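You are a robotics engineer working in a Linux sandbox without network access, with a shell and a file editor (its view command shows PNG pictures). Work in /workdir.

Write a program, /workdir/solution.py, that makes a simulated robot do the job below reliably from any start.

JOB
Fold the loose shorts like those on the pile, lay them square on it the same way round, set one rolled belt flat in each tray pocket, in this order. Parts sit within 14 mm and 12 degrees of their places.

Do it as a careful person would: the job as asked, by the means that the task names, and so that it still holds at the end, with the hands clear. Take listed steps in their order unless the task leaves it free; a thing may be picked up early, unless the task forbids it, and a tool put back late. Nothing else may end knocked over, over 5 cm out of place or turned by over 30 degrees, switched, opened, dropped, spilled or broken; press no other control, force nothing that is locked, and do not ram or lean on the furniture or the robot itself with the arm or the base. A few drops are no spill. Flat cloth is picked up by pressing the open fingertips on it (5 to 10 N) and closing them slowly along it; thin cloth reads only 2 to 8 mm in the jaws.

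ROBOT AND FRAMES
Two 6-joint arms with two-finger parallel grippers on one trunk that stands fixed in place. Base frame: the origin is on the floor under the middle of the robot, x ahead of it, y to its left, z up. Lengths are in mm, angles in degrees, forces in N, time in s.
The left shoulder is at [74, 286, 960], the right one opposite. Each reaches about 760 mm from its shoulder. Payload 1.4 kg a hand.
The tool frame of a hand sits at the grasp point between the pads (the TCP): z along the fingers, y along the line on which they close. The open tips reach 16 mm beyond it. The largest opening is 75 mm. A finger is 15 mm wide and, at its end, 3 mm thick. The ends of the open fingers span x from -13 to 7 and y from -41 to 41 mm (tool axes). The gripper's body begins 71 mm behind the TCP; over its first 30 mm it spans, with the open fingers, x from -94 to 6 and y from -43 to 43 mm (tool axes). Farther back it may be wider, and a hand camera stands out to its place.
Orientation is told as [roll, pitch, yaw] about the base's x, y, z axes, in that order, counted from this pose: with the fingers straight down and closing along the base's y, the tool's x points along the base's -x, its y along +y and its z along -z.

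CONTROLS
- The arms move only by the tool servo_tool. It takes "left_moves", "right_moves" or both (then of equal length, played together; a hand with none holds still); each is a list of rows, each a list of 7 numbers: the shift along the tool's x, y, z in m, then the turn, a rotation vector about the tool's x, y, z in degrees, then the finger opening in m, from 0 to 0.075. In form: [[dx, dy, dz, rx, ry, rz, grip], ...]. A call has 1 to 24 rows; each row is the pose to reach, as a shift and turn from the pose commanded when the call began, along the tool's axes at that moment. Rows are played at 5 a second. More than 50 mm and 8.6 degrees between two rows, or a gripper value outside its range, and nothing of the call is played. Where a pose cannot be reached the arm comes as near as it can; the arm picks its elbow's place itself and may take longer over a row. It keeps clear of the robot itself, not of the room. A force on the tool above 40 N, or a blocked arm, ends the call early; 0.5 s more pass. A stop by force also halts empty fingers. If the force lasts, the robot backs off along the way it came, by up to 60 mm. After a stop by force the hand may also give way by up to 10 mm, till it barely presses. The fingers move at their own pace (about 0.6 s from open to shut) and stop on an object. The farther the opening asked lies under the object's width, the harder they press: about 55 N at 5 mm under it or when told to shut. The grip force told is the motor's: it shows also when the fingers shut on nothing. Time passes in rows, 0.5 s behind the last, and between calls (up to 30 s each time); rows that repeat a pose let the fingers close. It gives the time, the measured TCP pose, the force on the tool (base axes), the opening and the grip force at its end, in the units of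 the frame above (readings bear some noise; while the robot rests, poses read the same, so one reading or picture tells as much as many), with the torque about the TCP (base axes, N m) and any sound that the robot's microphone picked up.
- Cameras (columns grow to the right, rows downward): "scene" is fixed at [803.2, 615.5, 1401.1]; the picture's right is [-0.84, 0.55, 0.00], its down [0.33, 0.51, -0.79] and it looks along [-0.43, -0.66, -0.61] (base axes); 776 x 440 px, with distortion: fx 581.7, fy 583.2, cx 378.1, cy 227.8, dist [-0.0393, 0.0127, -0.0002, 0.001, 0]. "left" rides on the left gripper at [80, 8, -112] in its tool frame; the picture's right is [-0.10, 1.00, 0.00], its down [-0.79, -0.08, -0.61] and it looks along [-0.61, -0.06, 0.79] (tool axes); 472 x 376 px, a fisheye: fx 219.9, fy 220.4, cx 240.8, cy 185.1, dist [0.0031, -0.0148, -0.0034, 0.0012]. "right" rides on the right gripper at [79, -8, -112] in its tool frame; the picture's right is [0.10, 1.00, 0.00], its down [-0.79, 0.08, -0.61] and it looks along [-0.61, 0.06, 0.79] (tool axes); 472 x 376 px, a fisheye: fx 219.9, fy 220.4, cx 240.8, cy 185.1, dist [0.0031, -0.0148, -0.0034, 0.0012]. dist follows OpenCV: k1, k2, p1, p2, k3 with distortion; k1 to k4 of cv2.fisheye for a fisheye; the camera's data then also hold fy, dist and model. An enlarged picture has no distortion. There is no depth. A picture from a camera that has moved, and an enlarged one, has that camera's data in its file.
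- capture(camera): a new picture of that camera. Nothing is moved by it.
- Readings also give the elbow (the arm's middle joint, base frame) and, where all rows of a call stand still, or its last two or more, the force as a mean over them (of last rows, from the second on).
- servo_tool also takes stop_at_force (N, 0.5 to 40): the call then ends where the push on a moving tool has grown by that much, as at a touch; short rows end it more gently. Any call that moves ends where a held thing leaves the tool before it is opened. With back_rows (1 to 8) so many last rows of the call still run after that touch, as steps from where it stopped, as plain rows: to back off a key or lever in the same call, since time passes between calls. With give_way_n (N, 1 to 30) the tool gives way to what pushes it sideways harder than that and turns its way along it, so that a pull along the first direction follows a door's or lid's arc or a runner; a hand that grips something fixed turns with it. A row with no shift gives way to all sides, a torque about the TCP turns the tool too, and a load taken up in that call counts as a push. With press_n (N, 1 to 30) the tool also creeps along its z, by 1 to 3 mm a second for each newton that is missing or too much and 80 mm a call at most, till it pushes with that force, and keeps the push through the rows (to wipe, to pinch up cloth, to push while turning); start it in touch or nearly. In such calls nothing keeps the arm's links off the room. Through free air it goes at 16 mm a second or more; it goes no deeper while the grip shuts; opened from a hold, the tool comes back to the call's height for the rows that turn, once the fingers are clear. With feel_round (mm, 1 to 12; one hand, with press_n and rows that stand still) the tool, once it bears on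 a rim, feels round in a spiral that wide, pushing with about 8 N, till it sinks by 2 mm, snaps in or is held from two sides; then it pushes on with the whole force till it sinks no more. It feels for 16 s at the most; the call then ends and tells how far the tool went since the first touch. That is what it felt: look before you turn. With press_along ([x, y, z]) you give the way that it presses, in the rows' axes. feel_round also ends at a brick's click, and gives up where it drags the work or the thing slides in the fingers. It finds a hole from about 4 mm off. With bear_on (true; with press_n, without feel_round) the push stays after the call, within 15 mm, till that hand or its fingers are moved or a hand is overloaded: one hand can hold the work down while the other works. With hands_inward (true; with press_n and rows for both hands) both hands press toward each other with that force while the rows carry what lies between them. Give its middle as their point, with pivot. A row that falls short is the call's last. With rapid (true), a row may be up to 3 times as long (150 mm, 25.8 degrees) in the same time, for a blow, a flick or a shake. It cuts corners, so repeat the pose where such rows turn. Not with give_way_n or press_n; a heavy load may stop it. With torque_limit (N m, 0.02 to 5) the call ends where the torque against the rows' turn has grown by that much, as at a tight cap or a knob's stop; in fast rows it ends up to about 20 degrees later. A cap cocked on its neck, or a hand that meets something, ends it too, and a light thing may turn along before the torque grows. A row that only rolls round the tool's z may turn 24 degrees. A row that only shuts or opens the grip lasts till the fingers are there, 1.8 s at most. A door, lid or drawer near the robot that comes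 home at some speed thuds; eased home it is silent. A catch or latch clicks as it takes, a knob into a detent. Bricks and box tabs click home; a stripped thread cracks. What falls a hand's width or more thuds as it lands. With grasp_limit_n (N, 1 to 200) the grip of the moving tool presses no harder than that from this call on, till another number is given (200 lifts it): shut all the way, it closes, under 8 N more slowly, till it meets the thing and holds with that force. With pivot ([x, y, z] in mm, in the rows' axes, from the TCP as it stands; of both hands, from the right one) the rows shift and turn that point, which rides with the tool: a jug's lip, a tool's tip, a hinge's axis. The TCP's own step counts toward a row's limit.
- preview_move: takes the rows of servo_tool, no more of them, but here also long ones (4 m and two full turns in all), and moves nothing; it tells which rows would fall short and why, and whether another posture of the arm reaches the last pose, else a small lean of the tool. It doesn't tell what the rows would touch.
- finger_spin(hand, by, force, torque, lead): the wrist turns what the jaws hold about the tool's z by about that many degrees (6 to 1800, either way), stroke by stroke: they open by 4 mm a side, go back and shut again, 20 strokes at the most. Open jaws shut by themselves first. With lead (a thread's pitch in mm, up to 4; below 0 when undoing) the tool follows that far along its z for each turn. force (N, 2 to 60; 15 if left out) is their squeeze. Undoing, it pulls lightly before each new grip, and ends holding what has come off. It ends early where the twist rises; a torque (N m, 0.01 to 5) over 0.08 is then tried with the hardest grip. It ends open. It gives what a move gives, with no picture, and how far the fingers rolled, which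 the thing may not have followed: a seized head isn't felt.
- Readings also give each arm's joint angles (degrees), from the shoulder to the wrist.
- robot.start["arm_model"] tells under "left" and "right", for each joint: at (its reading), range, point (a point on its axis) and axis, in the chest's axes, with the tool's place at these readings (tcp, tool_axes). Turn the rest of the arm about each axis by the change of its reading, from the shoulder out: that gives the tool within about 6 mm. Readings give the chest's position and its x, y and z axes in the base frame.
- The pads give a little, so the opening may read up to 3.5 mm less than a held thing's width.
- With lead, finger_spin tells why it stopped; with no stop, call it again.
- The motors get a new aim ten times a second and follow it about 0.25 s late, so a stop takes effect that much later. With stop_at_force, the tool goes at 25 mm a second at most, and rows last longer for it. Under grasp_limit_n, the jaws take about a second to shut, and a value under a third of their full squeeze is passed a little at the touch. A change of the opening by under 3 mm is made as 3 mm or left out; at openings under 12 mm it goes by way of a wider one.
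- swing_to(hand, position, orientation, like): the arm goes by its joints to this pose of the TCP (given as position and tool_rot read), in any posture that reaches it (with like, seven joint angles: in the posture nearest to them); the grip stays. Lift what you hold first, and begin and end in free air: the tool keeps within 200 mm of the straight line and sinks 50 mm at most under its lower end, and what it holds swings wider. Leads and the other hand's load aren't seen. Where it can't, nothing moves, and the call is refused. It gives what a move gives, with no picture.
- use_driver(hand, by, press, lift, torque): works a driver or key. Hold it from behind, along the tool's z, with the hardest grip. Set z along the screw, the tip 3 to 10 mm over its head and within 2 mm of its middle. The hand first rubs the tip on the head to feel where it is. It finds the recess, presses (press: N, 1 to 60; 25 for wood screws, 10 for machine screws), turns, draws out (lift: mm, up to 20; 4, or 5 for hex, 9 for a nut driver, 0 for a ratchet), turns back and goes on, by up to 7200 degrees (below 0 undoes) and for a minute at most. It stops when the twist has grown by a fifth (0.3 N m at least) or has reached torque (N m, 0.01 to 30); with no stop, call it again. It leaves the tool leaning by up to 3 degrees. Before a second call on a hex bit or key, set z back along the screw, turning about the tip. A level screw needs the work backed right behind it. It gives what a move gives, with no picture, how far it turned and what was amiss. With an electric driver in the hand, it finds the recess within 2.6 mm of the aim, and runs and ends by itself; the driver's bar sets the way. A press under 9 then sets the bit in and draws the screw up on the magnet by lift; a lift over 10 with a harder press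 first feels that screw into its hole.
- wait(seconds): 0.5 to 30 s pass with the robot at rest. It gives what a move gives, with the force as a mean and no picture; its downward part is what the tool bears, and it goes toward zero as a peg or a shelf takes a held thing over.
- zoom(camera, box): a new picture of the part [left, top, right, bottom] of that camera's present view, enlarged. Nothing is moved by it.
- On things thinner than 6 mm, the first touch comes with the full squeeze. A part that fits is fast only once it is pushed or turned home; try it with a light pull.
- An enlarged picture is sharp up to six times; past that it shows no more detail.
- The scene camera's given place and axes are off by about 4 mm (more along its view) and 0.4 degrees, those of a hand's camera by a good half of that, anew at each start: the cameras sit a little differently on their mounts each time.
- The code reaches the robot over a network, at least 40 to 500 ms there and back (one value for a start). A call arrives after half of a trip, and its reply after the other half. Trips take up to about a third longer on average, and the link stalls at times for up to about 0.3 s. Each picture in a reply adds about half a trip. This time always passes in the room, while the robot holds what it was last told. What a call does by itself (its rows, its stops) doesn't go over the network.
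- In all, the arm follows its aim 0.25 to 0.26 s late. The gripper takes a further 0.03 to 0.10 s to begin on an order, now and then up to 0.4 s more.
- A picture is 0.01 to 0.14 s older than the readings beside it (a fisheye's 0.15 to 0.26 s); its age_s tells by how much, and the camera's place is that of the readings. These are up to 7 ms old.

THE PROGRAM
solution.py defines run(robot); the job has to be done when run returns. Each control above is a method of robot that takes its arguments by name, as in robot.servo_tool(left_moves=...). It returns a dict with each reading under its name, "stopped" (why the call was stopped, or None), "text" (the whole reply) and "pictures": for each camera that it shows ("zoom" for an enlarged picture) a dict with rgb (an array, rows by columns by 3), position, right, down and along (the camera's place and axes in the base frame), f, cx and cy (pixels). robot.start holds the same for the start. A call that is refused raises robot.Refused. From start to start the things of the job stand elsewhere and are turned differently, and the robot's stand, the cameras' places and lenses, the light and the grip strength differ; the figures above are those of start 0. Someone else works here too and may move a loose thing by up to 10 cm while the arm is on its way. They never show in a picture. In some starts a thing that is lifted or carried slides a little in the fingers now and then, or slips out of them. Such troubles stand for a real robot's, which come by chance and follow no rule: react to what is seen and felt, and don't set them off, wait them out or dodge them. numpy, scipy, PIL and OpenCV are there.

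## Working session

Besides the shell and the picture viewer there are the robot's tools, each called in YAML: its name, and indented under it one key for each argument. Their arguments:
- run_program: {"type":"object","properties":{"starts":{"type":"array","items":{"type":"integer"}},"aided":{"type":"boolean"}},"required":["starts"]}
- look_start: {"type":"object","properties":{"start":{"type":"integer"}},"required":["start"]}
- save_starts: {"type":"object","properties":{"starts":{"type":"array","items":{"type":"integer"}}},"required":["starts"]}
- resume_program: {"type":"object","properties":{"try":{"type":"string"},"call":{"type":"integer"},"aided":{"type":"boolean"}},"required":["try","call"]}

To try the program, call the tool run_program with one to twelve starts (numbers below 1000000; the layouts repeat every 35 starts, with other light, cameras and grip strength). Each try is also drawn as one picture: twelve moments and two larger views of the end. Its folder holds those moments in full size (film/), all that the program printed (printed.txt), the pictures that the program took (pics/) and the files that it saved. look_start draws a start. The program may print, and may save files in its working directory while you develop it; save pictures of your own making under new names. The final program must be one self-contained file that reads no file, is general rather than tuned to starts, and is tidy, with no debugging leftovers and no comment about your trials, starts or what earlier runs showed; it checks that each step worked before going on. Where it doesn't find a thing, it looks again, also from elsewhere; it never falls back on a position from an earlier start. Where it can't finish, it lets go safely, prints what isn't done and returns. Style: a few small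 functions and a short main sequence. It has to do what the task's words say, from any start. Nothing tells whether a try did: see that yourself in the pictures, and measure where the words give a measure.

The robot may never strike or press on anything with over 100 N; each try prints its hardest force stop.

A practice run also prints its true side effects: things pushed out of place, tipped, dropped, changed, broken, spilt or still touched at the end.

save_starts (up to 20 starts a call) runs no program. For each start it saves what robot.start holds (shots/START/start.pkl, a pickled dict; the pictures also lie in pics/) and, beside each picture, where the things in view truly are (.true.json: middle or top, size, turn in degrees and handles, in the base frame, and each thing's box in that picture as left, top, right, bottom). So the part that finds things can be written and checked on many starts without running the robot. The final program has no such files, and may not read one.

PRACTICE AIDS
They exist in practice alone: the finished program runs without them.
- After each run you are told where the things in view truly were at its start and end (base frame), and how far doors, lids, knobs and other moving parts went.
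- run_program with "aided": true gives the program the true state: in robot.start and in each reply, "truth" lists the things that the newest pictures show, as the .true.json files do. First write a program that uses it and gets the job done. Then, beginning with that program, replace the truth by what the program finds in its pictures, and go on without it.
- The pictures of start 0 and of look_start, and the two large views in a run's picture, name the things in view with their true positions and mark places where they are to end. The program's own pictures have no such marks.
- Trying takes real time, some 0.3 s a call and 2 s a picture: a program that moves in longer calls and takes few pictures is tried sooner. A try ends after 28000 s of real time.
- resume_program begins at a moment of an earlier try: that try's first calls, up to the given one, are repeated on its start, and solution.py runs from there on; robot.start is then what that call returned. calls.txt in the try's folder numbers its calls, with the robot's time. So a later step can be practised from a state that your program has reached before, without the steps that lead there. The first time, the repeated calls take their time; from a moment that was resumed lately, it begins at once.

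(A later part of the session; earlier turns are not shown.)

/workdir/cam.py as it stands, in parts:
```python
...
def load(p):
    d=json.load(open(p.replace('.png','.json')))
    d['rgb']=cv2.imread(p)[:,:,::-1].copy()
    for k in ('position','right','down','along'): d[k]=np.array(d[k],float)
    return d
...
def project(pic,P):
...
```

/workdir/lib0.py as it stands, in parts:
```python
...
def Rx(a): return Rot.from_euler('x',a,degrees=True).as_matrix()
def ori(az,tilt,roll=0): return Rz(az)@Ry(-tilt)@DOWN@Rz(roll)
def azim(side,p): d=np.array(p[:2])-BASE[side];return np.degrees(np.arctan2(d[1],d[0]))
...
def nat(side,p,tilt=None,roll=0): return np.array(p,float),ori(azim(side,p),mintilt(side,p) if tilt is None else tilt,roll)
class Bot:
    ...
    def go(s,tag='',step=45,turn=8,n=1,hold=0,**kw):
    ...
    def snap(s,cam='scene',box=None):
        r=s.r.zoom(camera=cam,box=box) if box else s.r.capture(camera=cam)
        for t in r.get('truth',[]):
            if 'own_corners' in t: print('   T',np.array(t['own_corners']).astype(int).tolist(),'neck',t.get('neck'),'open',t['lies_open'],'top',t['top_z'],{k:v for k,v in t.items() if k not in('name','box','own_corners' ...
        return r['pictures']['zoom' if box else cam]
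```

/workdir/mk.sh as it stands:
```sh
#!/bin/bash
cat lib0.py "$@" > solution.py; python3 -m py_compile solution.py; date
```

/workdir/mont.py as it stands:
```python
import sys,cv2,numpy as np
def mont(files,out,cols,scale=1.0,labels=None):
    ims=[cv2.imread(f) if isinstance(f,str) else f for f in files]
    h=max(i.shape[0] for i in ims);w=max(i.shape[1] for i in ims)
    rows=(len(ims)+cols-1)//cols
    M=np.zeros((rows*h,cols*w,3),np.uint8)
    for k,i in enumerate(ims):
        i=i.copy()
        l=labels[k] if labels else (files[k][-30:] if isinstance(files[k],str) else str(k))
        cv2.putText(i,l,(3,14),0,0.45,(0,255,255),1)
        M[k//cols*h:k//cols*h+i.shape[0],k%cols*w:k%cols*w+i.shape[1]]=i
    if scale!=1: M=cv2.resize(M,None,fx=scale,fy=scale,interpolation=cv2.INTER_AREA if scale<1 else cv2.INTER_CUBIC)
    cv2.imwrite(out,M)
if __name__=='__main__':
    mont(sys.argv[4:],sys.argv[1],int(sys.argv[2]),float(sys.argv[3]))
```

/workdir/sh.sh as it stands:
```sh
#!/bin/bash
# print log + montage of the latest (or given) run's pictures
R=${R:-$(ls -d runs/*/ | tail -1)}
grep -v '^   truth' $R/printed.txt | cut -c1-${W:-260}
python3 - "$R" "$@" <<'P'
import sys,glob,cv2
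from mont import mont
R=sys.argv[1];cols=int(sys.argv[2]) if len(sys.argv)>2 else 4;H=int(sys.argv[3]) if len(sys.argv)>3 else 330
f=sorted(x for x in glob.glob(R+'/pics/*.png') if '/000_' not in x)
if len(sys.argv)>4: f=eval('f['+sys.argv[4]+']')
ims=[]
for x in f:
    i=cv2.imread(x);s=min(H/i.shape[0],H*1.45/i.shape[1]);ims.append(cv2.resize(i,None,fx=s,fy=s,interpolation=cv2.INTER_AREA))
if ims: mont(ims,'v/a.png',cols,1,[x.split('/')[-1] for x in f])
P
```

View /workdir/v/a.png

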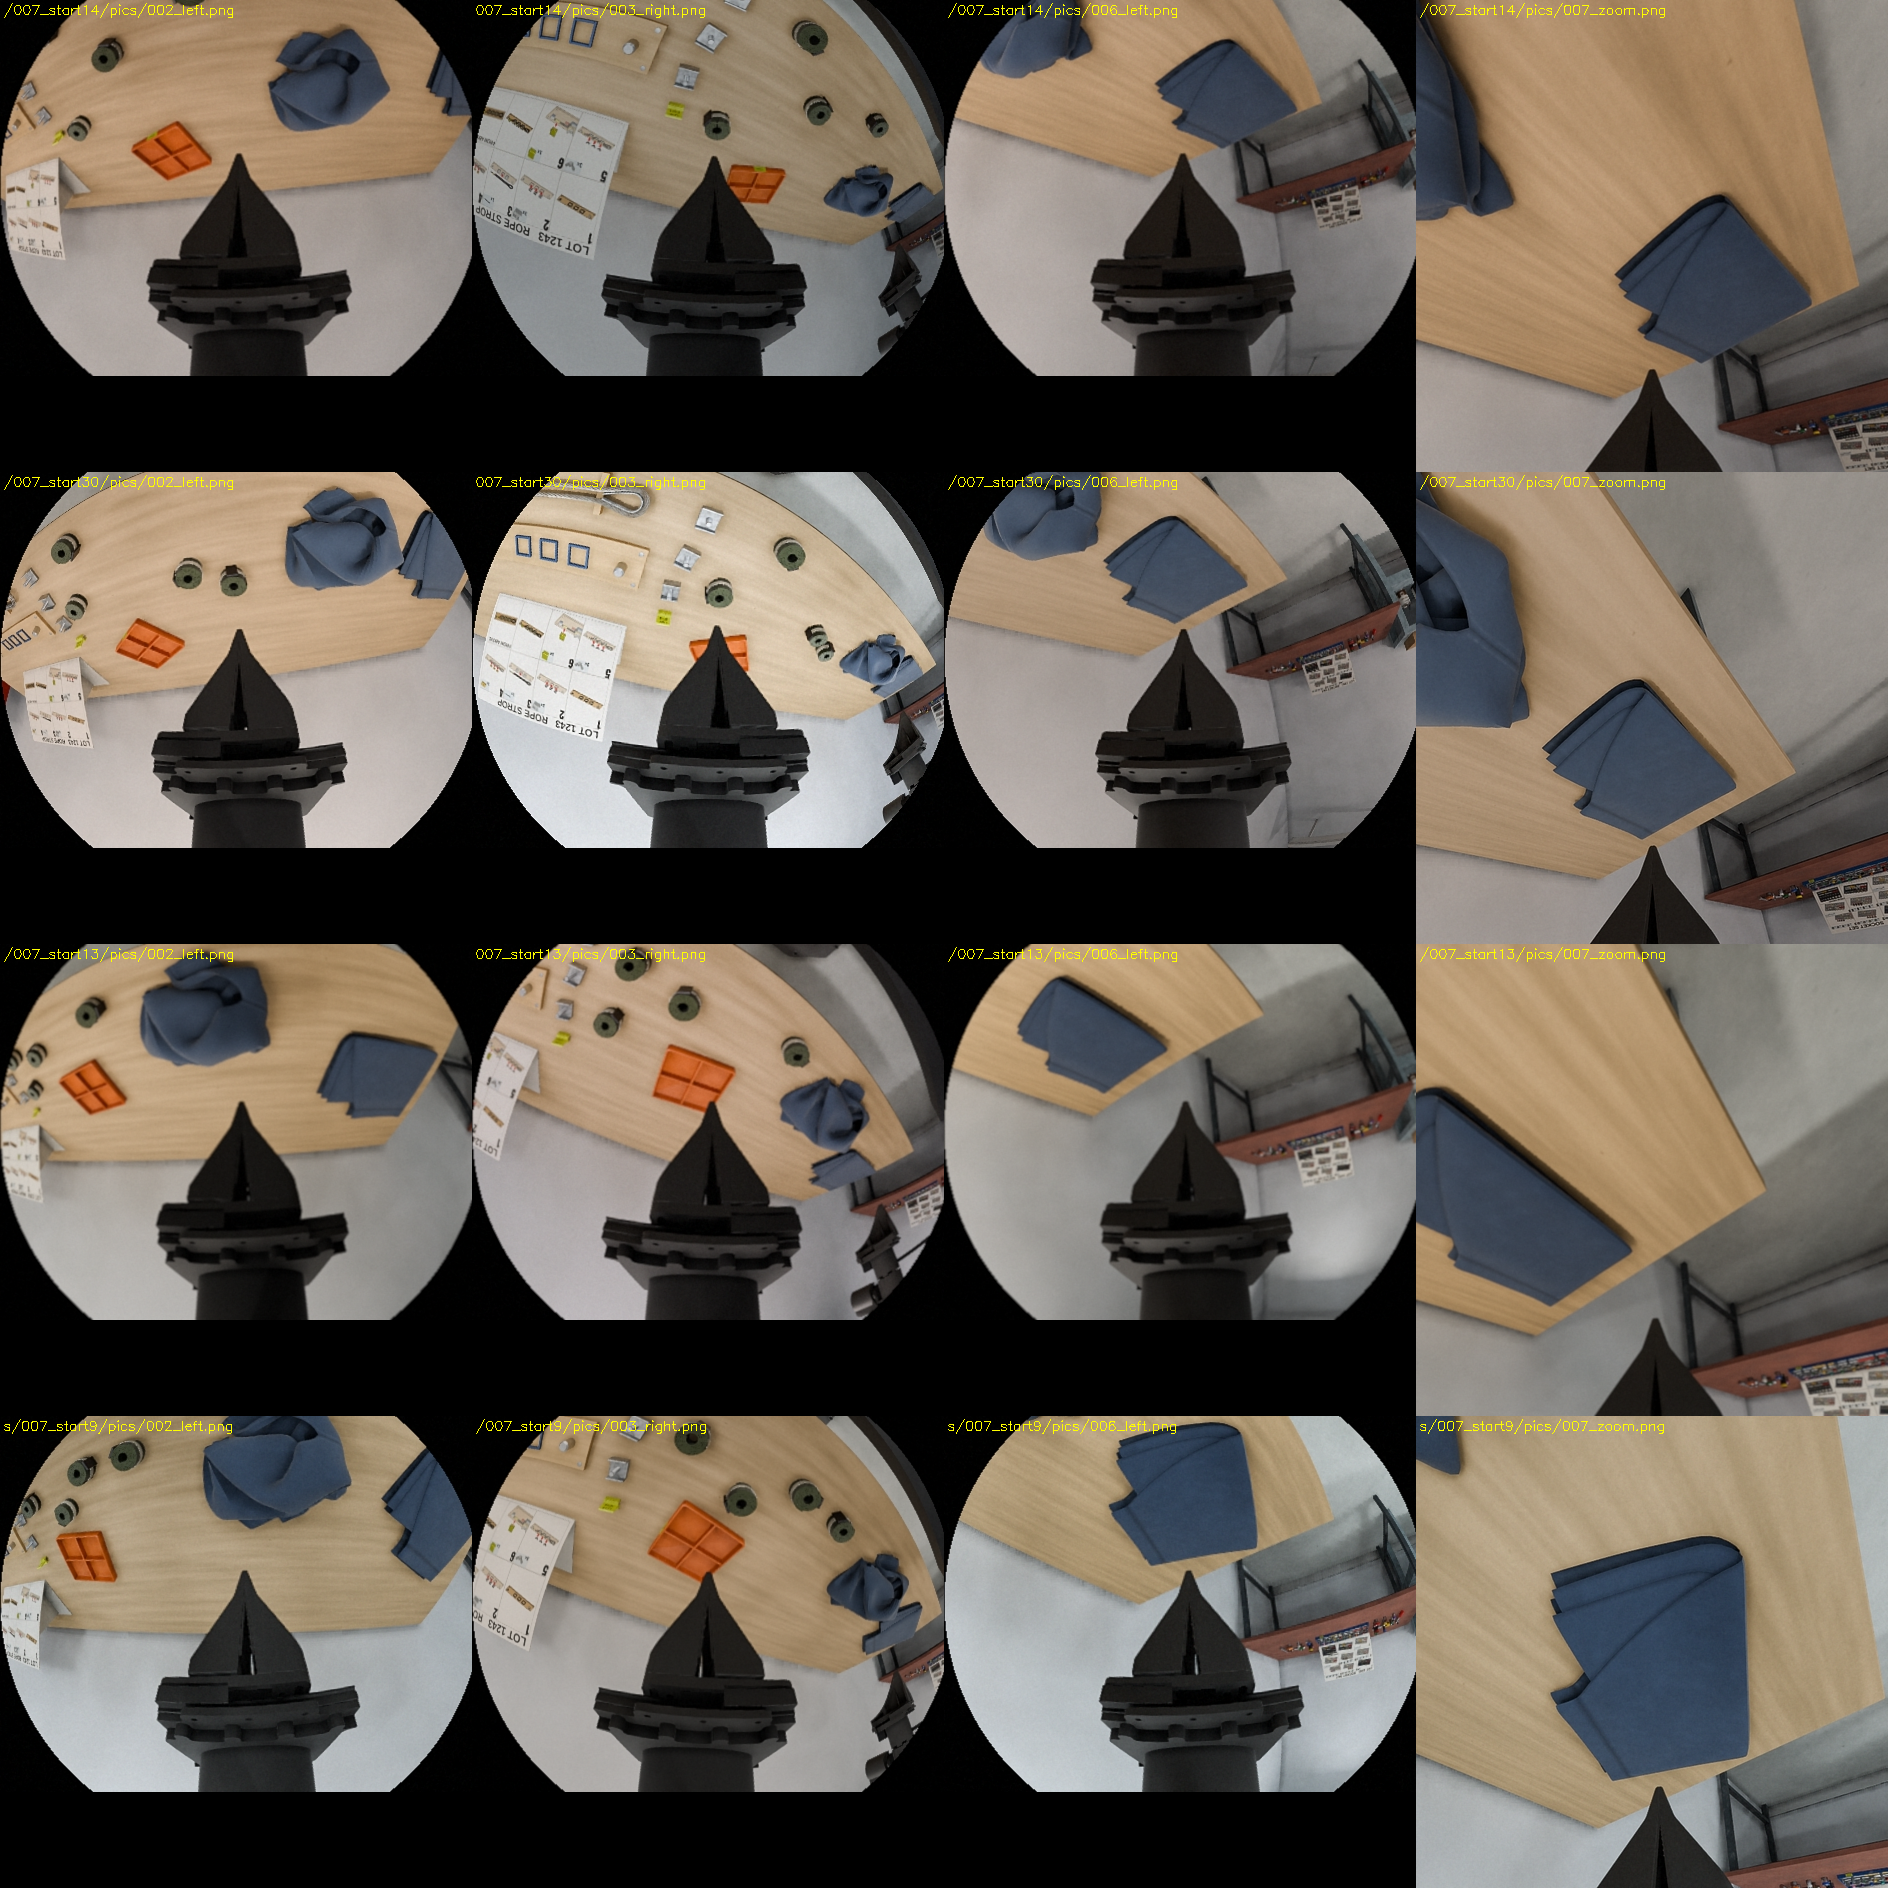

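```bash
cd /workdir; cat > e3.py <<'E'
def run(robot):
    b=Bot(robot)
    b.go(left=nat('left',[450,60,1440],108),right=([330,-200,1080],ori(55,65),0),step=25,hold=3,tag='up')
    for i in range(3):
        b.snap('scene',[330,0,600,270]);b.snap('right',[100,0,380,220])
        robot.wait(seconds=1)
    b.go(left=([450,60,1440],ori(azim('left',[450,60]),108,0)@Rx(0)),right=([520,-200,1050],ori(80,60),0),step=25,hold=3,tag='up')
    b.snap('right')
E
./mk.sh e3.py
```

```text
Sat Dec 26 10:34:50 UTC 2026
```

resume_program:
  try: "006_start5"
  call: 20
  aided: true

```text
start 5: the program ran to its end; ended at 45 s after 12 calls; force stops 0; side effects: work shorts is still touched; picture: runs/008_start5/film.png
truly, at the start (base frame, mm): blue work shorts middle [489.0, 44.0, 773.0], its own corners (two of the hem, then the upper outer ends) [[443.0, 60.0, 741.0], [441.0, -54.0, 741.0], [548.0, -76.0, 747.0], [583.0, 44.0, 742.0]], the middle of its top edge [511.0, -30.0, 741.0], 18% lying open; orange tray middle [680.0, -356.0, 751.0], turned -85.0 degrees; rolled belt middle [352.0, -369.0, 758.0], turned -151.0 degrees; rolled belt middle [323.0, -481.0, 758.0], turned -66.0 degrees; rolled belt middle [530.0, -169.0, 758.0], turned -95.0 degrees; rolled belt middle [359.0, -256.0, 758.0], turned -165.0 degrees; clip body middle [320.0, -560.0, 759.0], turned -86.0 degrees; clip body middle [405.0, -564.0, 759.0], turned -97.0 degrees; clip body middle [490.0, -568.0, 759.0], turned -81.0 degrees; lot tag middle [565.0, -560.0, 759.0], turned -82.0 degrees
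truly, at the end (base frame, mm): blue work shorts middle [469.0, 44.0, 1097.0], its own corners (two of the hem, then the upper outer ends) [[548.0, 56.0, 972.0], [454.0, -27.0, 768.0], [474.0, -54.0, 1081.0], [482.0, 34.0, 1420.0]], the middle of its top edge [507.0, -15.0, 1229.0], 12% lying open; orange tray middle [680.0, -356.0, 751.0], turned -85.0 degrees; rolled belt middle [352.0, -369.0, 758.0], turned -151.0 degrees; rolled belt middle [323.0, -481.0, 758.0], turned -66.0 degrees; rolled belt middle [530.0, -169.0, 758.0], turned -95.0 degrees; rolled belt middle [359.0, -256.0, 758.0], turned -165.0 degrees
up t=32.2 real=9 left p=[ 446.3   57.2 1435.1] err=[-3.7 -2.8 -4.9] rerr=[ 0.8 -0.3  0.1] F=[-0.7, 1.5, -5.0] w=2.9 gf=14.0 q=[32.5, 3.9, 0.0, 54.2, 14.1, 90.7, -1.1]
up t=32.2 real=9 right p=[ 329.5 -200.8 1080. ] err=[-0.5 -0.8  0. ] rerr=[-0.1  0.3 -0. ] F=[1.0, 0.8, 1.7] w=0.0 gf=41.8 q=[-2.5, -29.2, 0.0, 121.7, 38.8, 40.3, -33.7]
   T [[554, 57, 973], [471, -20, 766], [472, -49, 1079], [483, 34, 1420]] neck [506.0, -14.0, 1228.0] open 0.12 top 1436.0 {}
   T [[544, 66, 971], [457, -16, 766], [479, -50, 1079], [483, 35, 1420]] neck [511.0, -10.0, 1228.0] open 0.12 top 1435.0 {}
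   T [[549, 46, 972], [446, -23, 767], [459, -53, 1081], [482, 34, 1420]] neck [500.0, -19.0, 1229.0] open 0.12 top 1436.0 {}
   T [[549, 51, 972], [457, -32, 768], [468, -55, 1081], [482, 34, 1420]] neck [505.0, -17.0, 1229.0] open 0.12 top 1436.0 {}
   T [[550, 56, 972], [464, -25, 767], [477, -55, 1081], [483, 34, 1420]] neck [508.0, -15.0, 1229.0] open 0.12 top 1436.0 {}
   T [[550, 53, 972], [460, -31, 768], [473, -56, 1081], [482, 34, 1420]] neck [507.0, -17.0, 1229.0] open 0.12 top 1436.0 {}
up t=43.9 real=38 left p=[ 445.9   57.  1435.6] err=[-4.1 -3.  -4.4] rerr=[ 0.8 -0.3  0.1] F=[-0.3, 1.2, -3.6] w=2.9 gf=14.5 q=[32.6, 3.9, 0.0, 54.1, 14.2, 90.7, -1.1]
up t=43.9 real=38 right p=[ 516.9 -198.8 1049.9] err=[-3.1  1.2 -0.1] rerr=[-0.1  0.1 -0.1] F=[-4.1, 1.3, -2.8] w=0.0 gf=41.6 q=[-2.5, 36.7, 0.0, 50.5, 79.9, 30.9, -75.0]
   T [[548, 56, 972], [455, -25, 767], [472, -53, 1081], [482, 34, 1420]] neck [506.0, -15.0, 1229.0] open 0.12 top 1436.0 {}
```

```bash
cd /workdir; ./sh.sh 4 440 >/dev/null
```

```text
(no output)
```

View /workdir/v/a.png

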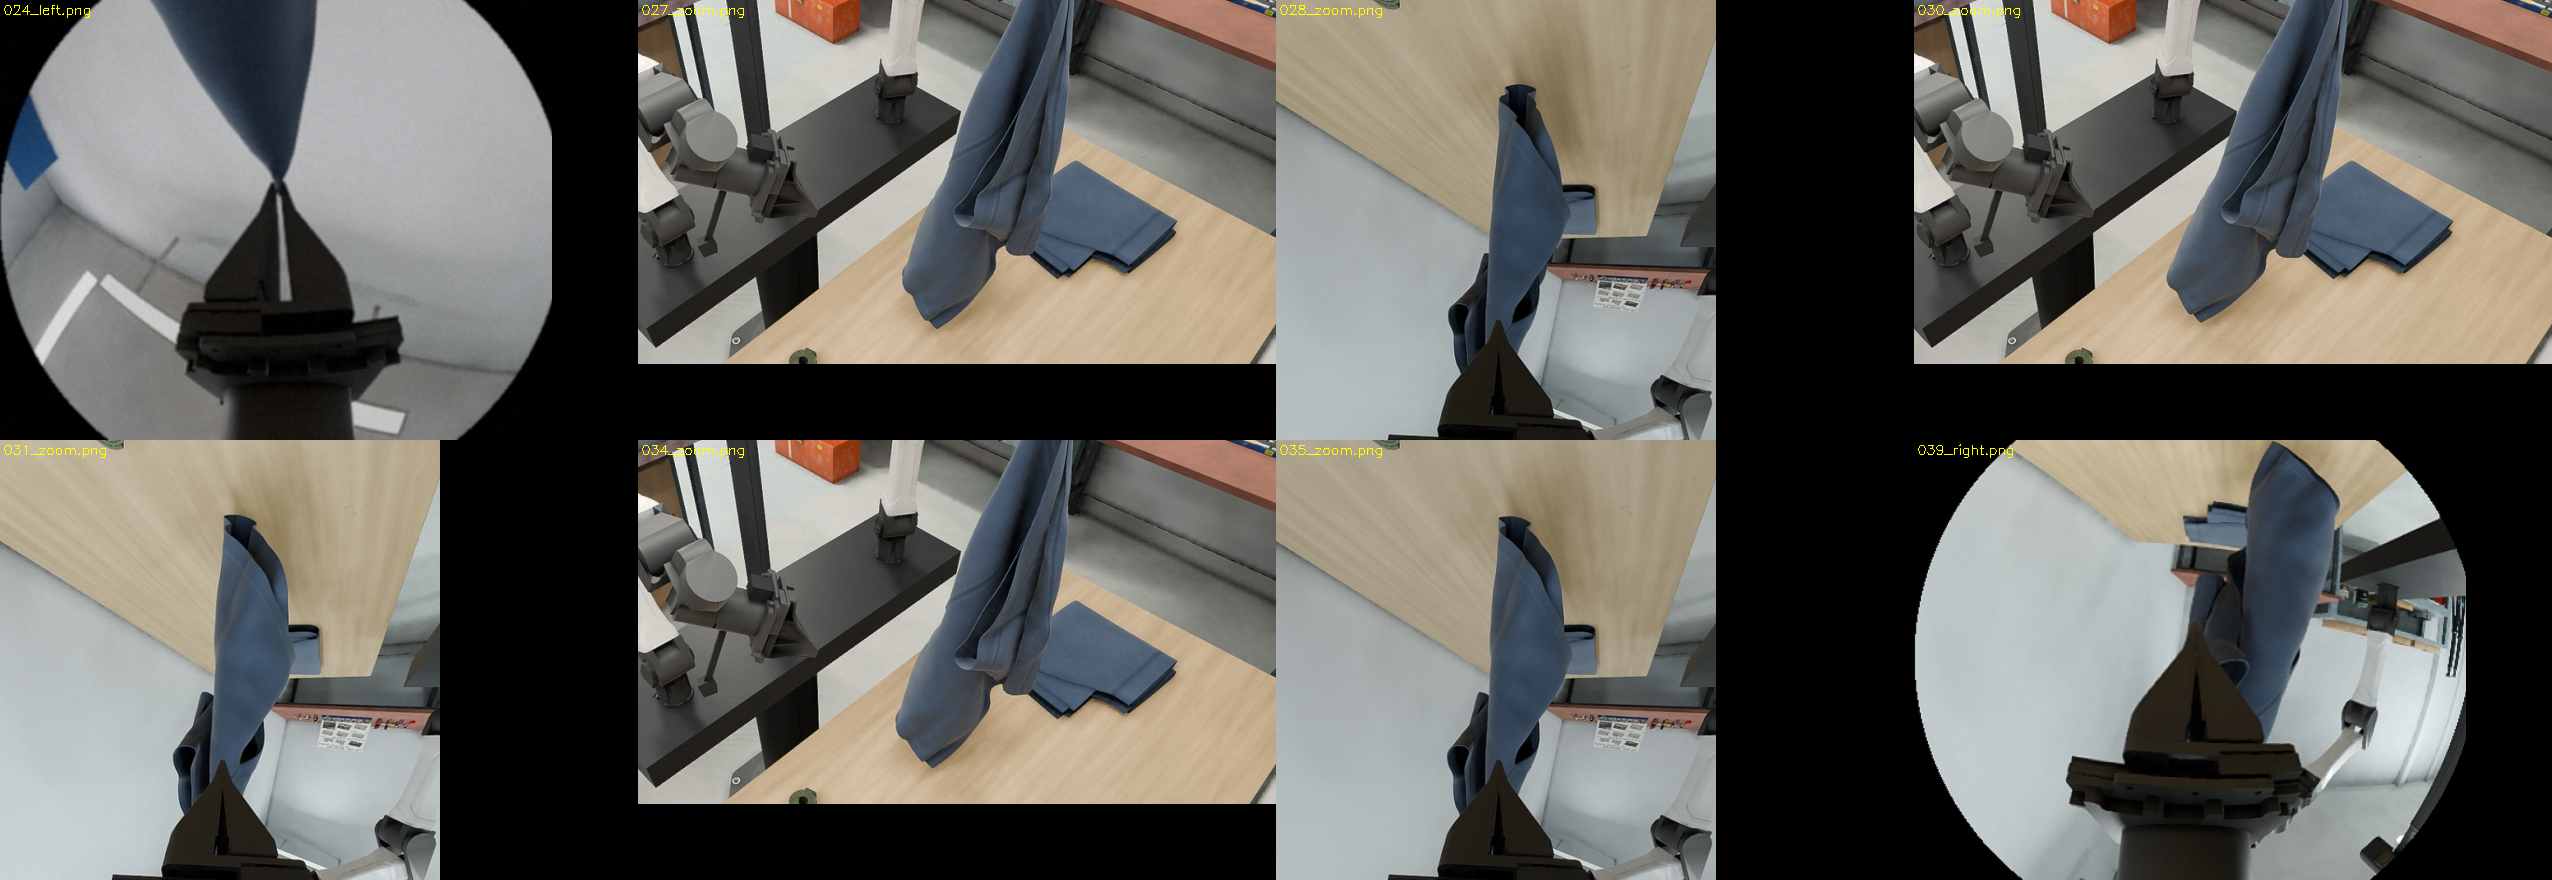

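```bash
cd /workdir; cat > e3.py <<'E'
def corners(b):
    r=b.r.capture(camera='scene')
    return np.array([t for t in r['truth'] if 'own_corners' in t][0]['own_corners'])
def run(robot):
    b=Bot(robot)
    B=corners(b)[2]
    R=ori(85,85)
    b.go(right=(B+[-8,-90,5],R,75),hold=2,tag='pre')
    b.snap('right')
    b.go(right=(B+[0,12,8],R,75),step=25,hold=2,tag='in')
    b.snap('right');b.snap('scene',[380,40,600,220])
    b.go(right=(None,None,0),n=3,hold=3,tag='shut')
    b.snap('right')
    b.go(left=([450,170,1340],ori(-30,90)),right=([450,-100,1250],ori(40,90)),step=25,tag='sp1')
    b.go(left=([450,230,1280],ori(-25,80)),right=([450,-130,1280],ori(25,80)),step=25,hold=3,tag='sp2')
    b.snap('scene');b.snap('left');b.snap('right')
E
./mk.sh e3.py
```

```text
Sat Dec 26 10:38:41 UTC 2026
```

resume_program:
  try: "008_start5"
  call: 32
  aided: true

```text
start 5: the program ran to its end; ended at 61 s after 13 calls; force stops 0; side effects: work shorts is still touched; picture: runs/009_start5/film.png
truly, at the start (base frame, mm): blue work shorts middle [489.0, 44.0, 773.0], its own corners (two of the hem, then the upper outer ends) [[443.0, 60.0, 741.0], [441.0, -54.0, 741.0], [548.0, -76.0, 747.0], [583.0, 44.0, 742.0]], the middle of its top edge [511.0, -30.0, 741.0], 18% lying open; orange tray middle [680.0, -356.0, 751.0], turned -85.0 degrees; rolled belt middle [352.0, -369.0, 758.0], turned -151.0 degrees; rolled belt middle [323.0, -481.0, 758.0], turned -66.0 degrees; rolled belt middle [530.0, -169.0, 758.0], turned -95.0 degrees; rolled belt middle [359.0, -256.0, 758.0], turned -165.0 degrees; clip body middle [320.0, -560.0, 759.0], turned -86.0 degrees; clip body middle [405.0, -564.0, 759.0], turned -97.0 degrees; clip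 body middle [490.0, -568.0, 759.0], turned -81.0 degrees; lot tag middle [565.0, -560.0, 759.0], turned -82.0 degrees
truly, at the end (base frame, mm): blue work shorts middle [463.0, 207.0, 944.0], its own corners (two of the hem, then the upper outer ends) [[531.0, 270.0, 814.0], [464.0, 14.0, 742.0], [535.0, 135.0, 916.0], [487.0, 215.0, 1256.0]], the middle of its top edge [528.0, 181.0, 1064.0], 18% lying open; orange tray middle [680.0, -356.0, 751.0], turned -85.0 degrees; rolled belt middle [352.0, -369.0, 758.0], turned -151.0 degrees; rolled belt middle [323.0, -481.0, 758.0], turned -66.0 degrees; rolled belt middle [530.0, -169.0, 758.0], turned -95.0 degrees; rolled belt middle [359.0, -256.0, 758.0], turned -165.0 degrees
pre t=47.0 real=6 right p=[ 471.9 -143.9 1083.4] err=[ 5.9  0.1 -2.6] rerr=[-0.4  0.4 -0.1] F=[2.9, -1.2, 0.2] w=74.6 gf=0.2 q=[-0.7, 17.3, 0.0, 89.3, 33.7, 7.0, -49.7]
   T [[547, 56, 972], [463, -28, 768], [474, -54, 1081], [482, 34, 1420]] neck [507.0, -15.0, 1229.0] open 0.12 top 1436.0 {}
in t=49.8 real=12 right p=[ 473.9  -45.  1089.4] err=[-0.1 -3.   0.4] rerr=[-0.1  0.3  0.3] F=[-1.6, 0.2, -0.1] w=74.6 gf=0.1 q=[13.2, 15.9, 0.0, 98.2, -8.0, 18.6, -15.1]
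   T [[541, 93, 973], [474, -16, 767], [480, -30, 1076], [483, 36, 1420]] neck [517.0, 2.0, 1227.0] open 0.12 top 1436.0 {}
   T [[543, 91, 973], [473, -11, 766], [478, -29, 1076], [483, 36, 1420]] neck [516.0, 1.0, 1227.0] open 0.12 top 1436.0 {}
shut t=53.9 real=22 right p=[ 474.3  -44.1 1089.8] err=[ 0.3 -2.1  0.8] rerr=[0.  0.1 0.2] F=[-0.4, -0.8, -0.5] w=0.0 gf=41.7 q=[13.3, 15.9, 0.0, 98.3, -8.6, 18.7, -14.8]
   T [[548, 76, 973], [464, -16, 767], [458, -25, 1076], [482, 35, 1420]] neck [499.0, -5.0, 1227.0] open 0.11 top 1436.0 {}
sp1 t=56.8 real=29 left p=[ 451.6  169.5 1338.6] err=[ 1.6 -0.5 -1.4] rerr=[-2.  -0.2 -0.1] F=[1.4, -1.2, 1.2] w=2.9 gf=14.2 q=[10.5, -8.7, 0.0, 74.1, 23.4, 70.4, 2.1]
sp1 t=56.8 real=29 right p=[ 453.5 -104.1 1247.6] err=[ 3.5 -4.1 -2.4] rerr=[-0.2  0.2  0.4] F=[-4.5, -2.1, -6.0] w=0.0 gf=41.6 q=[18.3, -11.8, 0.0, 98.4, 3.7, 67.9, -0.1]
sp2 t=59.0 real=34 left p=[ 453.5  229.9 1279.7] err=[ 3.5 -0.1 -0.3] rerr=[-3.  -0.8  0.1] F=[0.4, -1.1, -0.2] w=2.9 gf=14.0 q=[0.2, -11.5, 0.0, 81.7, 28.7, 65.3, -1.4]
sp2 t=59.0 real=34 right p=[ 452.1 -132.4 1280.6] err=[ 2.1 -2.4  0.6] rerr=[ 0.1 -0.4  0.2] F=[-1.0, -1.3, -2.0] w=0.0 gf=41.5 q=[21.9, -6.9, 0.0, 76.4, 30.0, 86.8, -0.6]
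   T [[534, 257, 813], [464, 14, 742], [493, 124, 915], [486, 214, 1256]] neck [511.0, 169.0, 1063.0] open 0.17 top 1273.0 {}
   T [[536, 264, 814], [464, 14, 742], [521, 128, 916], [487, 215, 1257]] neck [523.0, 175.0, 1064.0] open 0.17 top 1273.0 {}
   T [[526, 273, 813], [464, 14, 742], [531, 136, 915], [487, 215, 1256]] neck [527.0, 183.0, 1063.0] open 0.17 top 1273.0 {}
```

```bash
cd /workdir; ./sh.sh 4 330 >/dev/null; tail -3 runs/008_start5/calls.txt
```

```text
30 40.8 s wait
31 43.9 s servo_tool
32 44.2 s capture
```

View /workdir/v/a.png

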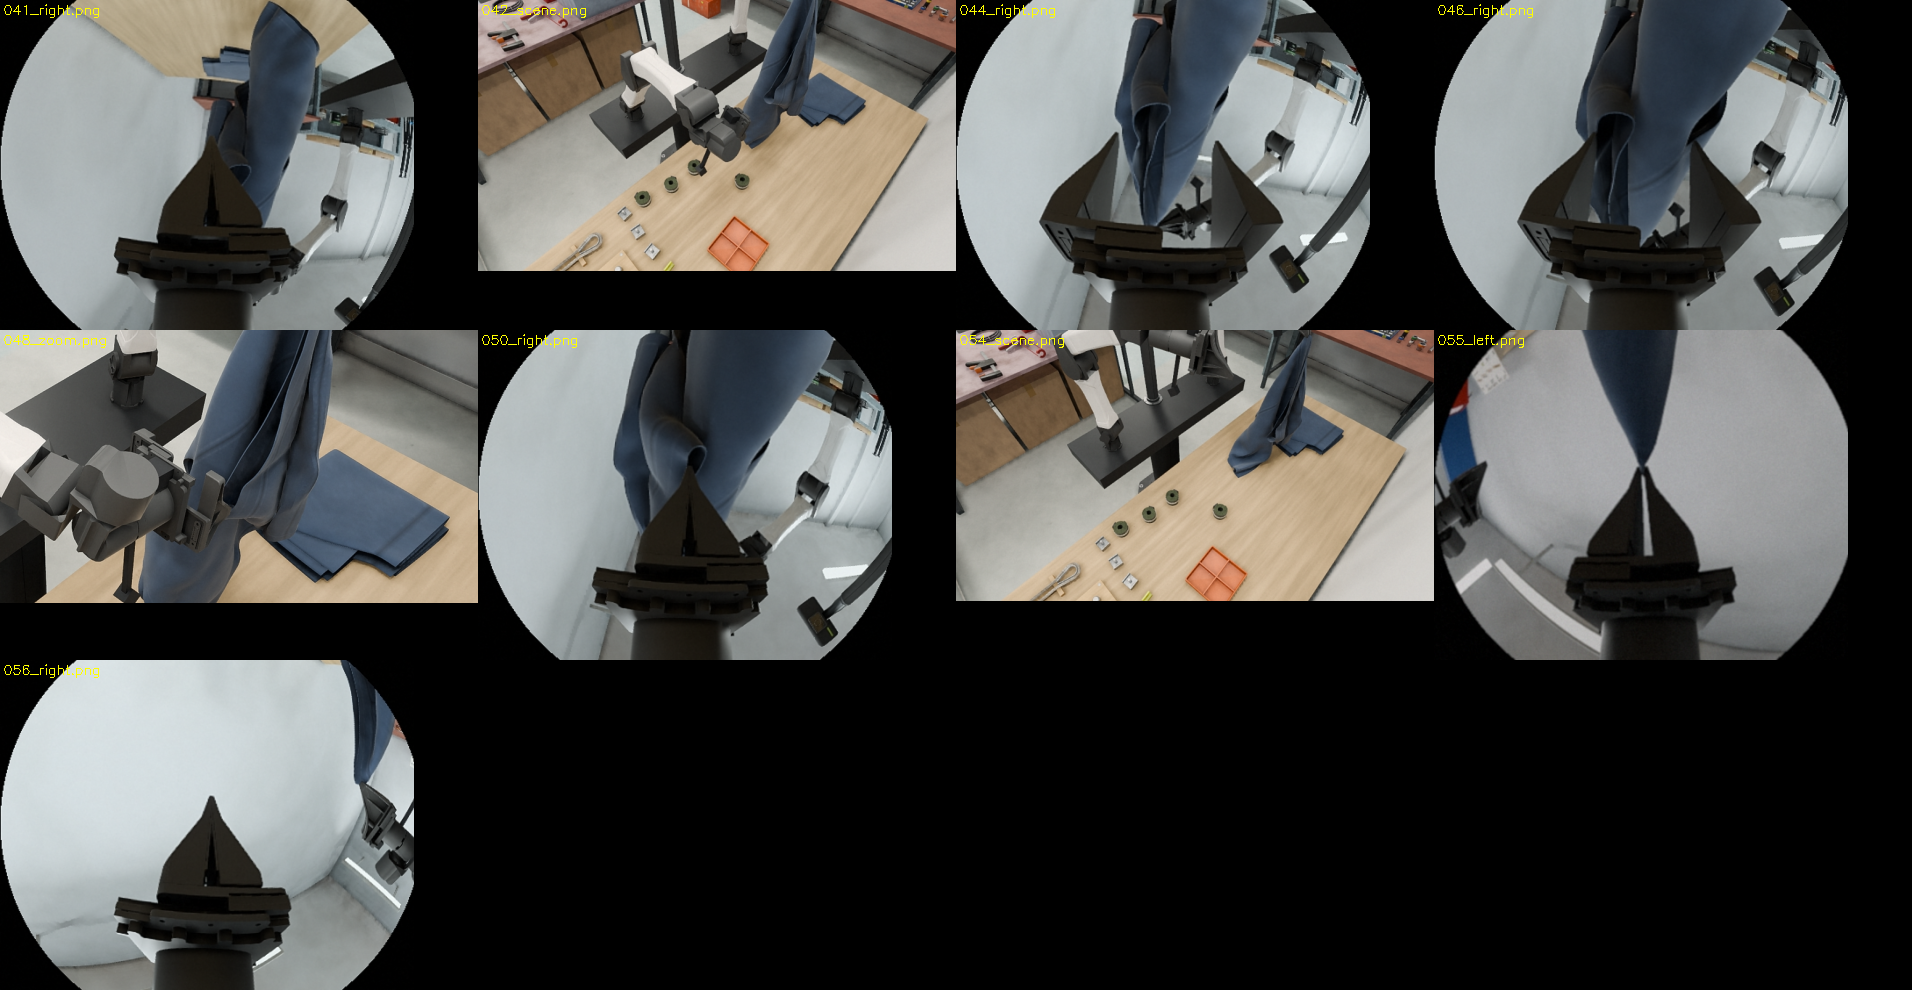

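```bash
cd /workdir; cat > an1.py <<'E'
from cam import *
from kin import *
from scipy.optimize import least_squares
np.set_printoptions(precision=1,suppress=True,linewidth=200)
import itertools
def cor(t):
    c=np.array(list(itertools.product([-.5,.5],repeat=3)))*t['size']
    return Rot.from_euler('z',t['yaw'],degrees=True).apply(c)+t['centre']
def moved(p,x):
    q=dict(p);R=Rot.from_rotvec(x[:3],degrees=True).as_matrix()
    for k in('right','down','along'): q[k]=R@p[k]
    q['position']=p['position']+x[3:];return q
for s in range(0,12):
    d=pickle.load(open(f'shots/{s}/start.pkl','rb'))
    o=f'{s:2d}'
    for c in ['left','right']:
        p=load(f'shots/{s}/pics/000_{c}.png');T=[t for t in json.load(open(f'shots/{s}/pics/000_{c}.true.json'))['things'] if t['name'] in('rolled belt',)]
        T=[t for t in json.load(open(f'shots/{s}/pics/000_{c}.true.json'))['things'] if t['name'] in('rolled belt','clip body','lot tag','orange tray')]
        def res(x):
            q=moved(p,x);r=[]
            for t in T:
                u=project(q,cor(t));bb=np.r_[u.min(0),u.max(0)];b=np.array(t['box'])
                sz=(b[2:]-b[:2])/(bb[2:]-bb[:2])
                r+=list((project(q,t['centre'])-(b[:2]+b[2:])/2)*(t['name']!='orange tray'))
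            return np.r_[r,x[3:]/15]
        f=least_squares(res,np.zeros(6),loss='cauchy',f_scale=1.5)
        R=Rot.from_rotvec(f.x[:3],degrees=True);tcp=np.array(d[c+'_position'])
        e=p['position']+f.x[3:]+R.apply(tcp-p['position'])-tcp
        o+=f" {c} n={len(T)} rot={f.x[:3]} cam={f.x[3:]} tcp={e} med={np.median(np.abs(f.fun[:-3])):.1f} |"
    print(o)
E
python3 an1.py
```

```text
Traceback (most recent call last):
  File "/workdir/an1.py", line 26, in <module>
    f=least_squares(res,np.zeros(6),loss='cauchy',f_scale=1.5)
  File "/workdir/an1.py", line 22, in res
    u=project(q,cor(t));bb=np.r_[u.min(0),u.max(0)];b=np.array(t['box'])
                                                               ~^^^^^^^
KeyError: 'box'
```

```bash
cd /workdir; sed -i "s/if t\['name'\] in('rolled belt','clip body','lot tag','orange tray')/if 'box' in t and t['name'] in('rolled belt','clip body','lot tag','orange tray')/" an1.py; python3 an1.py
```

```text
 0 left n=8 rot=[0.9 1.2 0.4] cam=[ 6.3 11.1 -8. ] tcp=[ 4.  13.4 -9.7] med=0.5 | right n=6 rot=[-0.3  1.  -0.8] cam=[-0.8  4.6  5.4] tcp=[-2.7  2.8  4.1] med=0.3 |
 1 left n=8 rot=[-0.7  1.9  6.5] cam=[ 8.9  4.7 -3.8] tcp=[ 5.7 12.4 -6.4] med=0.3 | right n=9 rot=[-1.7 -2.  -2.3] cam=[-6.  11.9  0.5] tcp=[-2.   5.3  3.1] med=0.3 |
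 2 left n=9 rot=[-1.2  3.3  1.6] cam=[ 7.9 11.1 -2.7] tcp=[ 1.6 10.8 -7. ] med=0.2 | right n=9 rot=[-0.3  0.4  2. ] cam=[1.5 5.1 4. ] tcp=[0.5 7.3 3.5] med=0.3 |
 3 left n=9 rot=[-2.8 -0.3  1.6] cam=[ -0.1   7.9 -10.5] tcp=[ 0.7  4.8 -9.6] med=0.3 | right n=8 rot=[-2.4 -0.6  1.2] cam=[-3.3  0.4  1.3] tcp=[-2.2 -2.5  1.9] med=0.4 |
 4 left n=9 rot=[-1.1  2.3 -2.5] cam=[ 8.4 17.6 -1.3] tcp=[ 3.4 12.  -4.2] med=0.4 | right n=8 rot=[-6.8  5.2  1.3] cam=[  8.9 -17.3   8. ] tcp=[ -1.5 -29.1   0.5] med=0.4 |
 5 left n=8 rot=[0.1 0.9 1. ] cam=[  7.2   7.8 -14.2] tcp=[  5.5   9.3 -15.5] med=0.4 | right n=9 rot=[ 0.1 -2.2  1.5] cam=[-5.6  4.7 -2.5] tcp=[-1.8  7.   0.5] med=0.6 |
 6 left n=8 rot=[-3.6 -2.5  2.6] cam=[ 0.6  6.8 -9.9] tcp=[ 5.8  3.5 -5.8] med=0.3 | right n=7 rot=[-0.9 -1.9  4.4] cam=[-1.4 -0.2  1.7] tcp=[1.6 4.3 4.2] med=0.4 |
 7 left n=9 rot=[ 3.7  1.  -3.1] cam=[ 7.1  8.4 -3. ] tcp=[ 4.7 11.3 -4.9] med=0.3 | right n=8 rot=[-3.4 -1.1  0.7] cam=[-0.9 13.6  3.8] tcp=[1.1 8.  5. ] med=0.3 |
 8 left n=9 rot=[-0.7  2.2 -3. ] cam=[12.3 23.  -6.8] tcp=[ 7.5 17.6 -9.6] med=0.4 | right n=9 rot=[ 0.  -3.4  3.5] cam=[-9.4  5.5 -3.1] tcp=[-3.6 10.7  1.8] med=0.4 |
 9 left n=9 rot=[-1.9  5.1  2.4] cam=[13.3 13.4  5.1] tcp=[ 3.5 12.8 -1.2] med=0.3 | right n=7 rot=[-0.2  0.4 -0.9] cam=[-0.2 10.6  0.4] tcp=[-0.9  8.9 -0.2] med=0.1 |
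10 left n=9 rot=[-2.8  2.9 -1.1] cam=[ 12.4  18.2 -12.9] tcp=[  6.4  11.1 -16.2] med=0.5 | right n=9 rot=[ 1.3  0.8 -4.4] cam=[-2.6  6.   6.2] tcp=[-3.7  2.4  5.2] med=0.5 |
11 left n=9 rot=[-3.8  0.3 -0.2] cam=[  6.5  12.6 -15.4] tcp=[  5.8   4.9 -15. ] med=0.2 | right n=8 rot=[-2.1  2.4  1.4] cam=[ 3.8  5.3 12.6] tcp=[-1.1  3.2  9.3] med=0.4 |
```

```bash
cd /workdir; sed -i 's/B=corners(b)\[2\]/B=corners(b)[2]+[24,8,0]/' e3.py; ./mk.sh e3.py
```

```text
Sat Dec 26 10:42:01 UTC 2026
```

resume_program:
  try: "008_start5"
  call: 32
  aided: true

```text
start 5: the program ran to its end; ended at 61 s after 13 calls; force stops 0; side effects: work shorts is still touched; picture: runs/010_start5/film.png
truly, at the start (base frame, mm): blue work shorts middle [489.0, 44.0, 773.0], its own corners (two of the hem, then the upper outer ends) [[443.0, 60.0, 741.0], [441.0, -54.0, 741.0], [548.0, -76.0, 747.0], [583.0, 44.0, 742.0]], the middle of its top edge [511.0, -30.0, 741.0], 18% lying open; orange tray middle [680.0, -356.0, 751.0], turned -85.0 degrees; rolled belt middle [352.0, -369.0, 758.0], turned -151.0 degrees; rolled belt middle [323.0, -481.0, 758.0], turned -66.0 degrees; rolled belt middle [530.0, -169.0, 758.0], turned -95.0 degrees; rolled belt middle [359.0, -256.0, 758.0], turned -165.0 degrees; clip body middle [320.0, -560.0, 759.0], turned -86.0 degrees; clip body middle [405.0, -564.0, 759.0], turned -97.0 degrees; clip body middle [490.0, -568.0, 759.0], turned -81.0 degrees; lot tag middle [565.0, -560.0, 759.0], turned -82.0 degrees
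truly, at the end (base frame, mm): blue work shorts middle [458.0, 26.0, 1066.0], its own corners (two of the hem, then the upper outer ends) [[446.0, 239.0, 821.0], [475.0, -131.0, 816.0], [421.0, -114.0, 1259.0], [477.0, 195.0, 1285.0]], the middle of its top edge [448.0, -1.0, 1299.0], 13% lying open; orange tray middle [680.0, -356.0, 751.0], turned -85.0 degrees; rolled belt middle [352.0, -369.0, 758.0], turned -151.0 degrees; rolled belt middle [323.0, -481.0, 758.0], turned -66.0 degrees; rolled belt middle [530.0, -169.0, 758.0], turned -95.0 degrees; rolled belt middle [359.0, -256.0, 758.0], turned -165.0 degrees
pre t=47.0 real=7 right p=[ 495.5 -136.1 1084.8] err=[ 5.5 -0.1 -1.2] rerr=[-0.1 -0.1 -0.1] F=[3.0, -1.6, 0.6] w=74.6 gf=0.1 q=[0.4, 21.3, 0.0, 85.1, 27.2, 7.5, -43.4]
   T [[547, 58, 972], [467, -24, 768], [475, -53, 1081], [482, 34, 1420]] neck [508.0, -14.0, 1229.0] open 0.12 top 1436.0 {}
in t=49.8 real=13 right p=[ 498.   -37.  1089.7] err=[ 0.  -3.   0.7] rerr=[0.  0.  0.3] F=[-5.1, -1.4, -1.5] w=74.6 gf=0.1 q=[13.5, 21.4, 0.0, 91.1, -6.9, 18.8, -14.7]
   T [[549, 51, 973], [457, -24, 767], [466, -53, 1081], [482, 34, 1421]] neck [503.0, -17.0, 1229.0] open 0.12 top 1436.0 {}
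   T [[549, 50, 973], [455, -27, 768], [467, -55, 1082], [482, 34, 1421]] neck [504.0, -18.0, 1230.0] open 0.12 top 1436.0 {}
shut t=54.5 real=24 right p=[ 499.   -35.9 1091.1] err=[ 1.  -1.9  2.1] rerr=[ 0.2 -0.5  0.3] F=[1.1, 0.0, -0.1] w=2.9 gf=54.2 q=[13.6, 21.4, 0.0, 90.9, -7.3, 18.9, -14.7]
   T [[545, 57, 973], [461, -22, 767], [483, -54, 1084], [482, 34, 1421]] neck [502.0, -14.0, 1229.0] open 0.12 top 1436.0 {}
sp1 t=57.4 real=34 left p=[ 448.7  169.4 1350.3] err=[-1.3 -0.6 10.3] rerr=[-2.5 -2.3 -0.2] F=[0.9, -1.8, 2.0] w=2.9 gf=14.1 q=[10.5, -9.1, 0.0, 73.6, 22.0, 70.3, 2.2]
sp1 t=57.4 real=34 right p=[ 454.8 -100.9 1234.5] err=[  4.8  -0.9 -15.5] rerr=[-1.   2.2  0.9] F=[-1.3, -1.4, -5.4] w=2.9 gf=53.8 q=[18.6, -11.1, 0.0, 99.0, 4.6, 67.7, -0.3]
sp2 t=59.7 real=40 left p=[ 446.9  217.  1293.5] err=[ -3.1 -13.   13.5] rerr=[-4.2 -2.9 -3.1] F=[1.7, -3.5, 0.8] w=3.1 gf=15.5 q=[1.0, -12.1, 0.0, 81.3, 27.0, 62.8, -0.4]
sp2 t=59.7 real=40 right p=[ 448.  -117.9 1261. ] err=[ -2.   12.1 -19. ] rerr=[-0.9  3.3  3.8] F=[0.1, 2.7, -1.7] w=2.9 gf=54.0 q=[23.0, -5.7, 0.0, 76.6, 32.6, 84.2, -0.6]
   T [[449, 242, 821], [471, -134, 816], [421, -114, 1259], [477, 195, 1285]] neck [448.0, -1.0, 1299.0] open 0.13 top 1305.0 {}
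   T [[461, 235, 820], [474, -122, 816], [421, -114, 1259], [477, 195, 1285]] neck [448.0, -1.0, 1299.0] open 0.12 top 1305.0 {}
   T [[472, 232, 820], [475, -128, 816], [421, -114, 1259], [477, 195, 1285]] neck [448.0, -1.0, 1299.0] open 0.12 top 1305.0 {}
```

```bash
cd /workdir; ./sh.sh 4 330 2: >/dev/null
```

```text
(no output)
```

View /workdir/v/a.png

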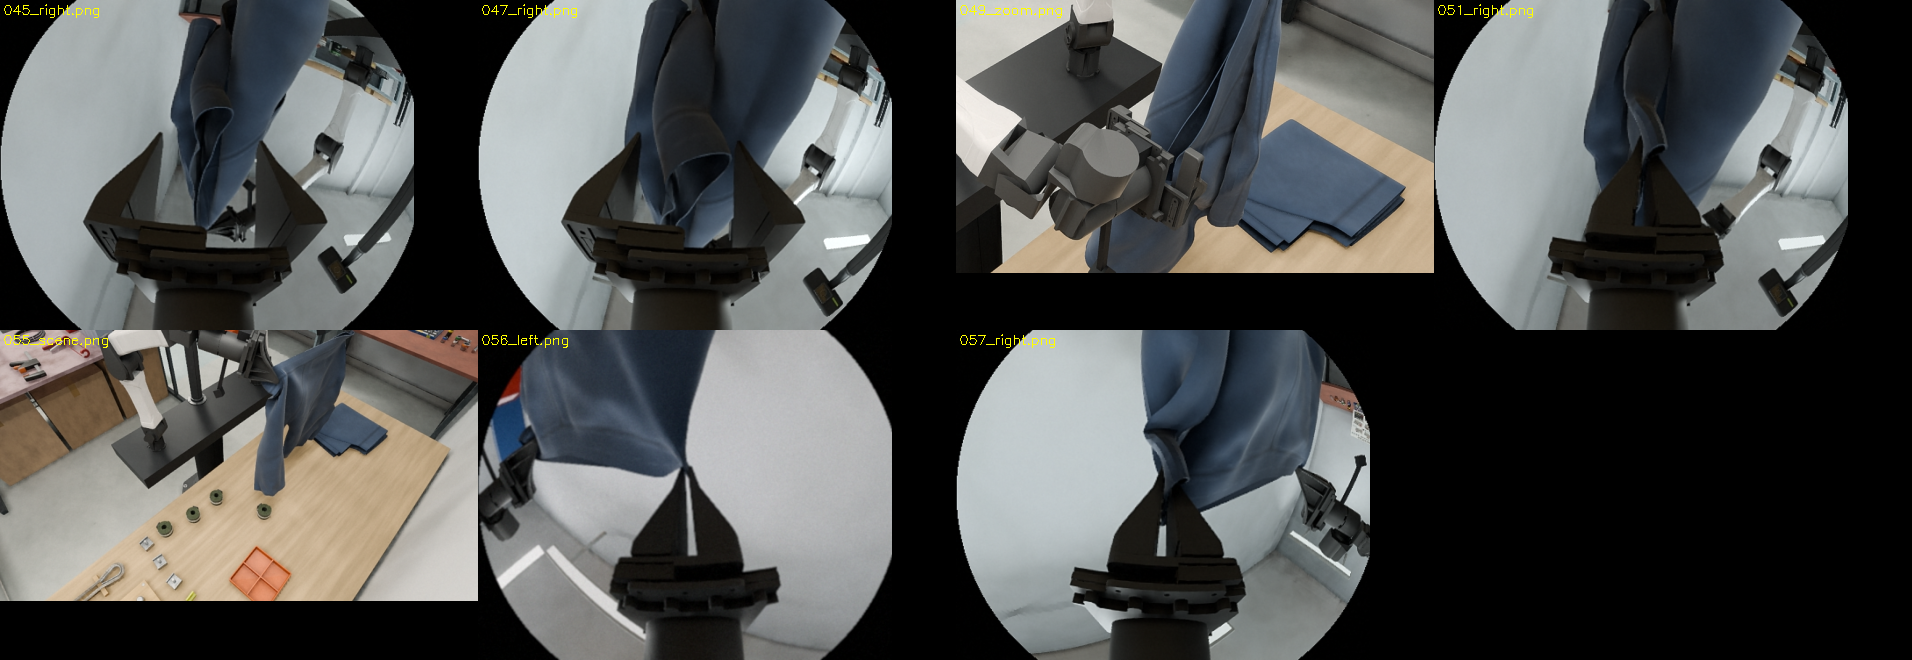

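```bash
cd /workdir; cat > e3.py <<'E'
def run(robot):
    b=Bot(robot)
    def both(x,z,t,w=340,yc=40,g=0):
        return dict(left=([x,yc+w/2,z],ori(-10,t,-90),g),right=([x,yc-w/2,z],ori(10,t,-90),g))
    b.go(**both(450,1280,80,320),tag='roll')
    b.go(**both(450,1280,80,370),hold=3,tag='taut')
    b.snap('scene',[330,0,640,280])
    b.go(**both(620,1200,90,370),step=30,tag='out')
    b.go(**both(640,1150,85,370),step=30,tag='down')
    b.snap('scene',[330,0,640,320])
    b.go(**both(420,900,60,370),step=30,tag='lay')
    b.go(**both(290,800,45,370),step=30,tag='lay')
    b.snap('scene',[330,60,640,350])
    b.go(**both(290,800,45,350,g=40),n=2,hold=2,tag='open')
    b.go(**both(260,980,30,500,g=40),tag='away')
    b.snap('scene',[330,60,640,350]);b.snap('left');b.snap('right')
E
./mk.sh e3.py
```

```text
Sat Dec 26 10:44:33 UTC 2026
```

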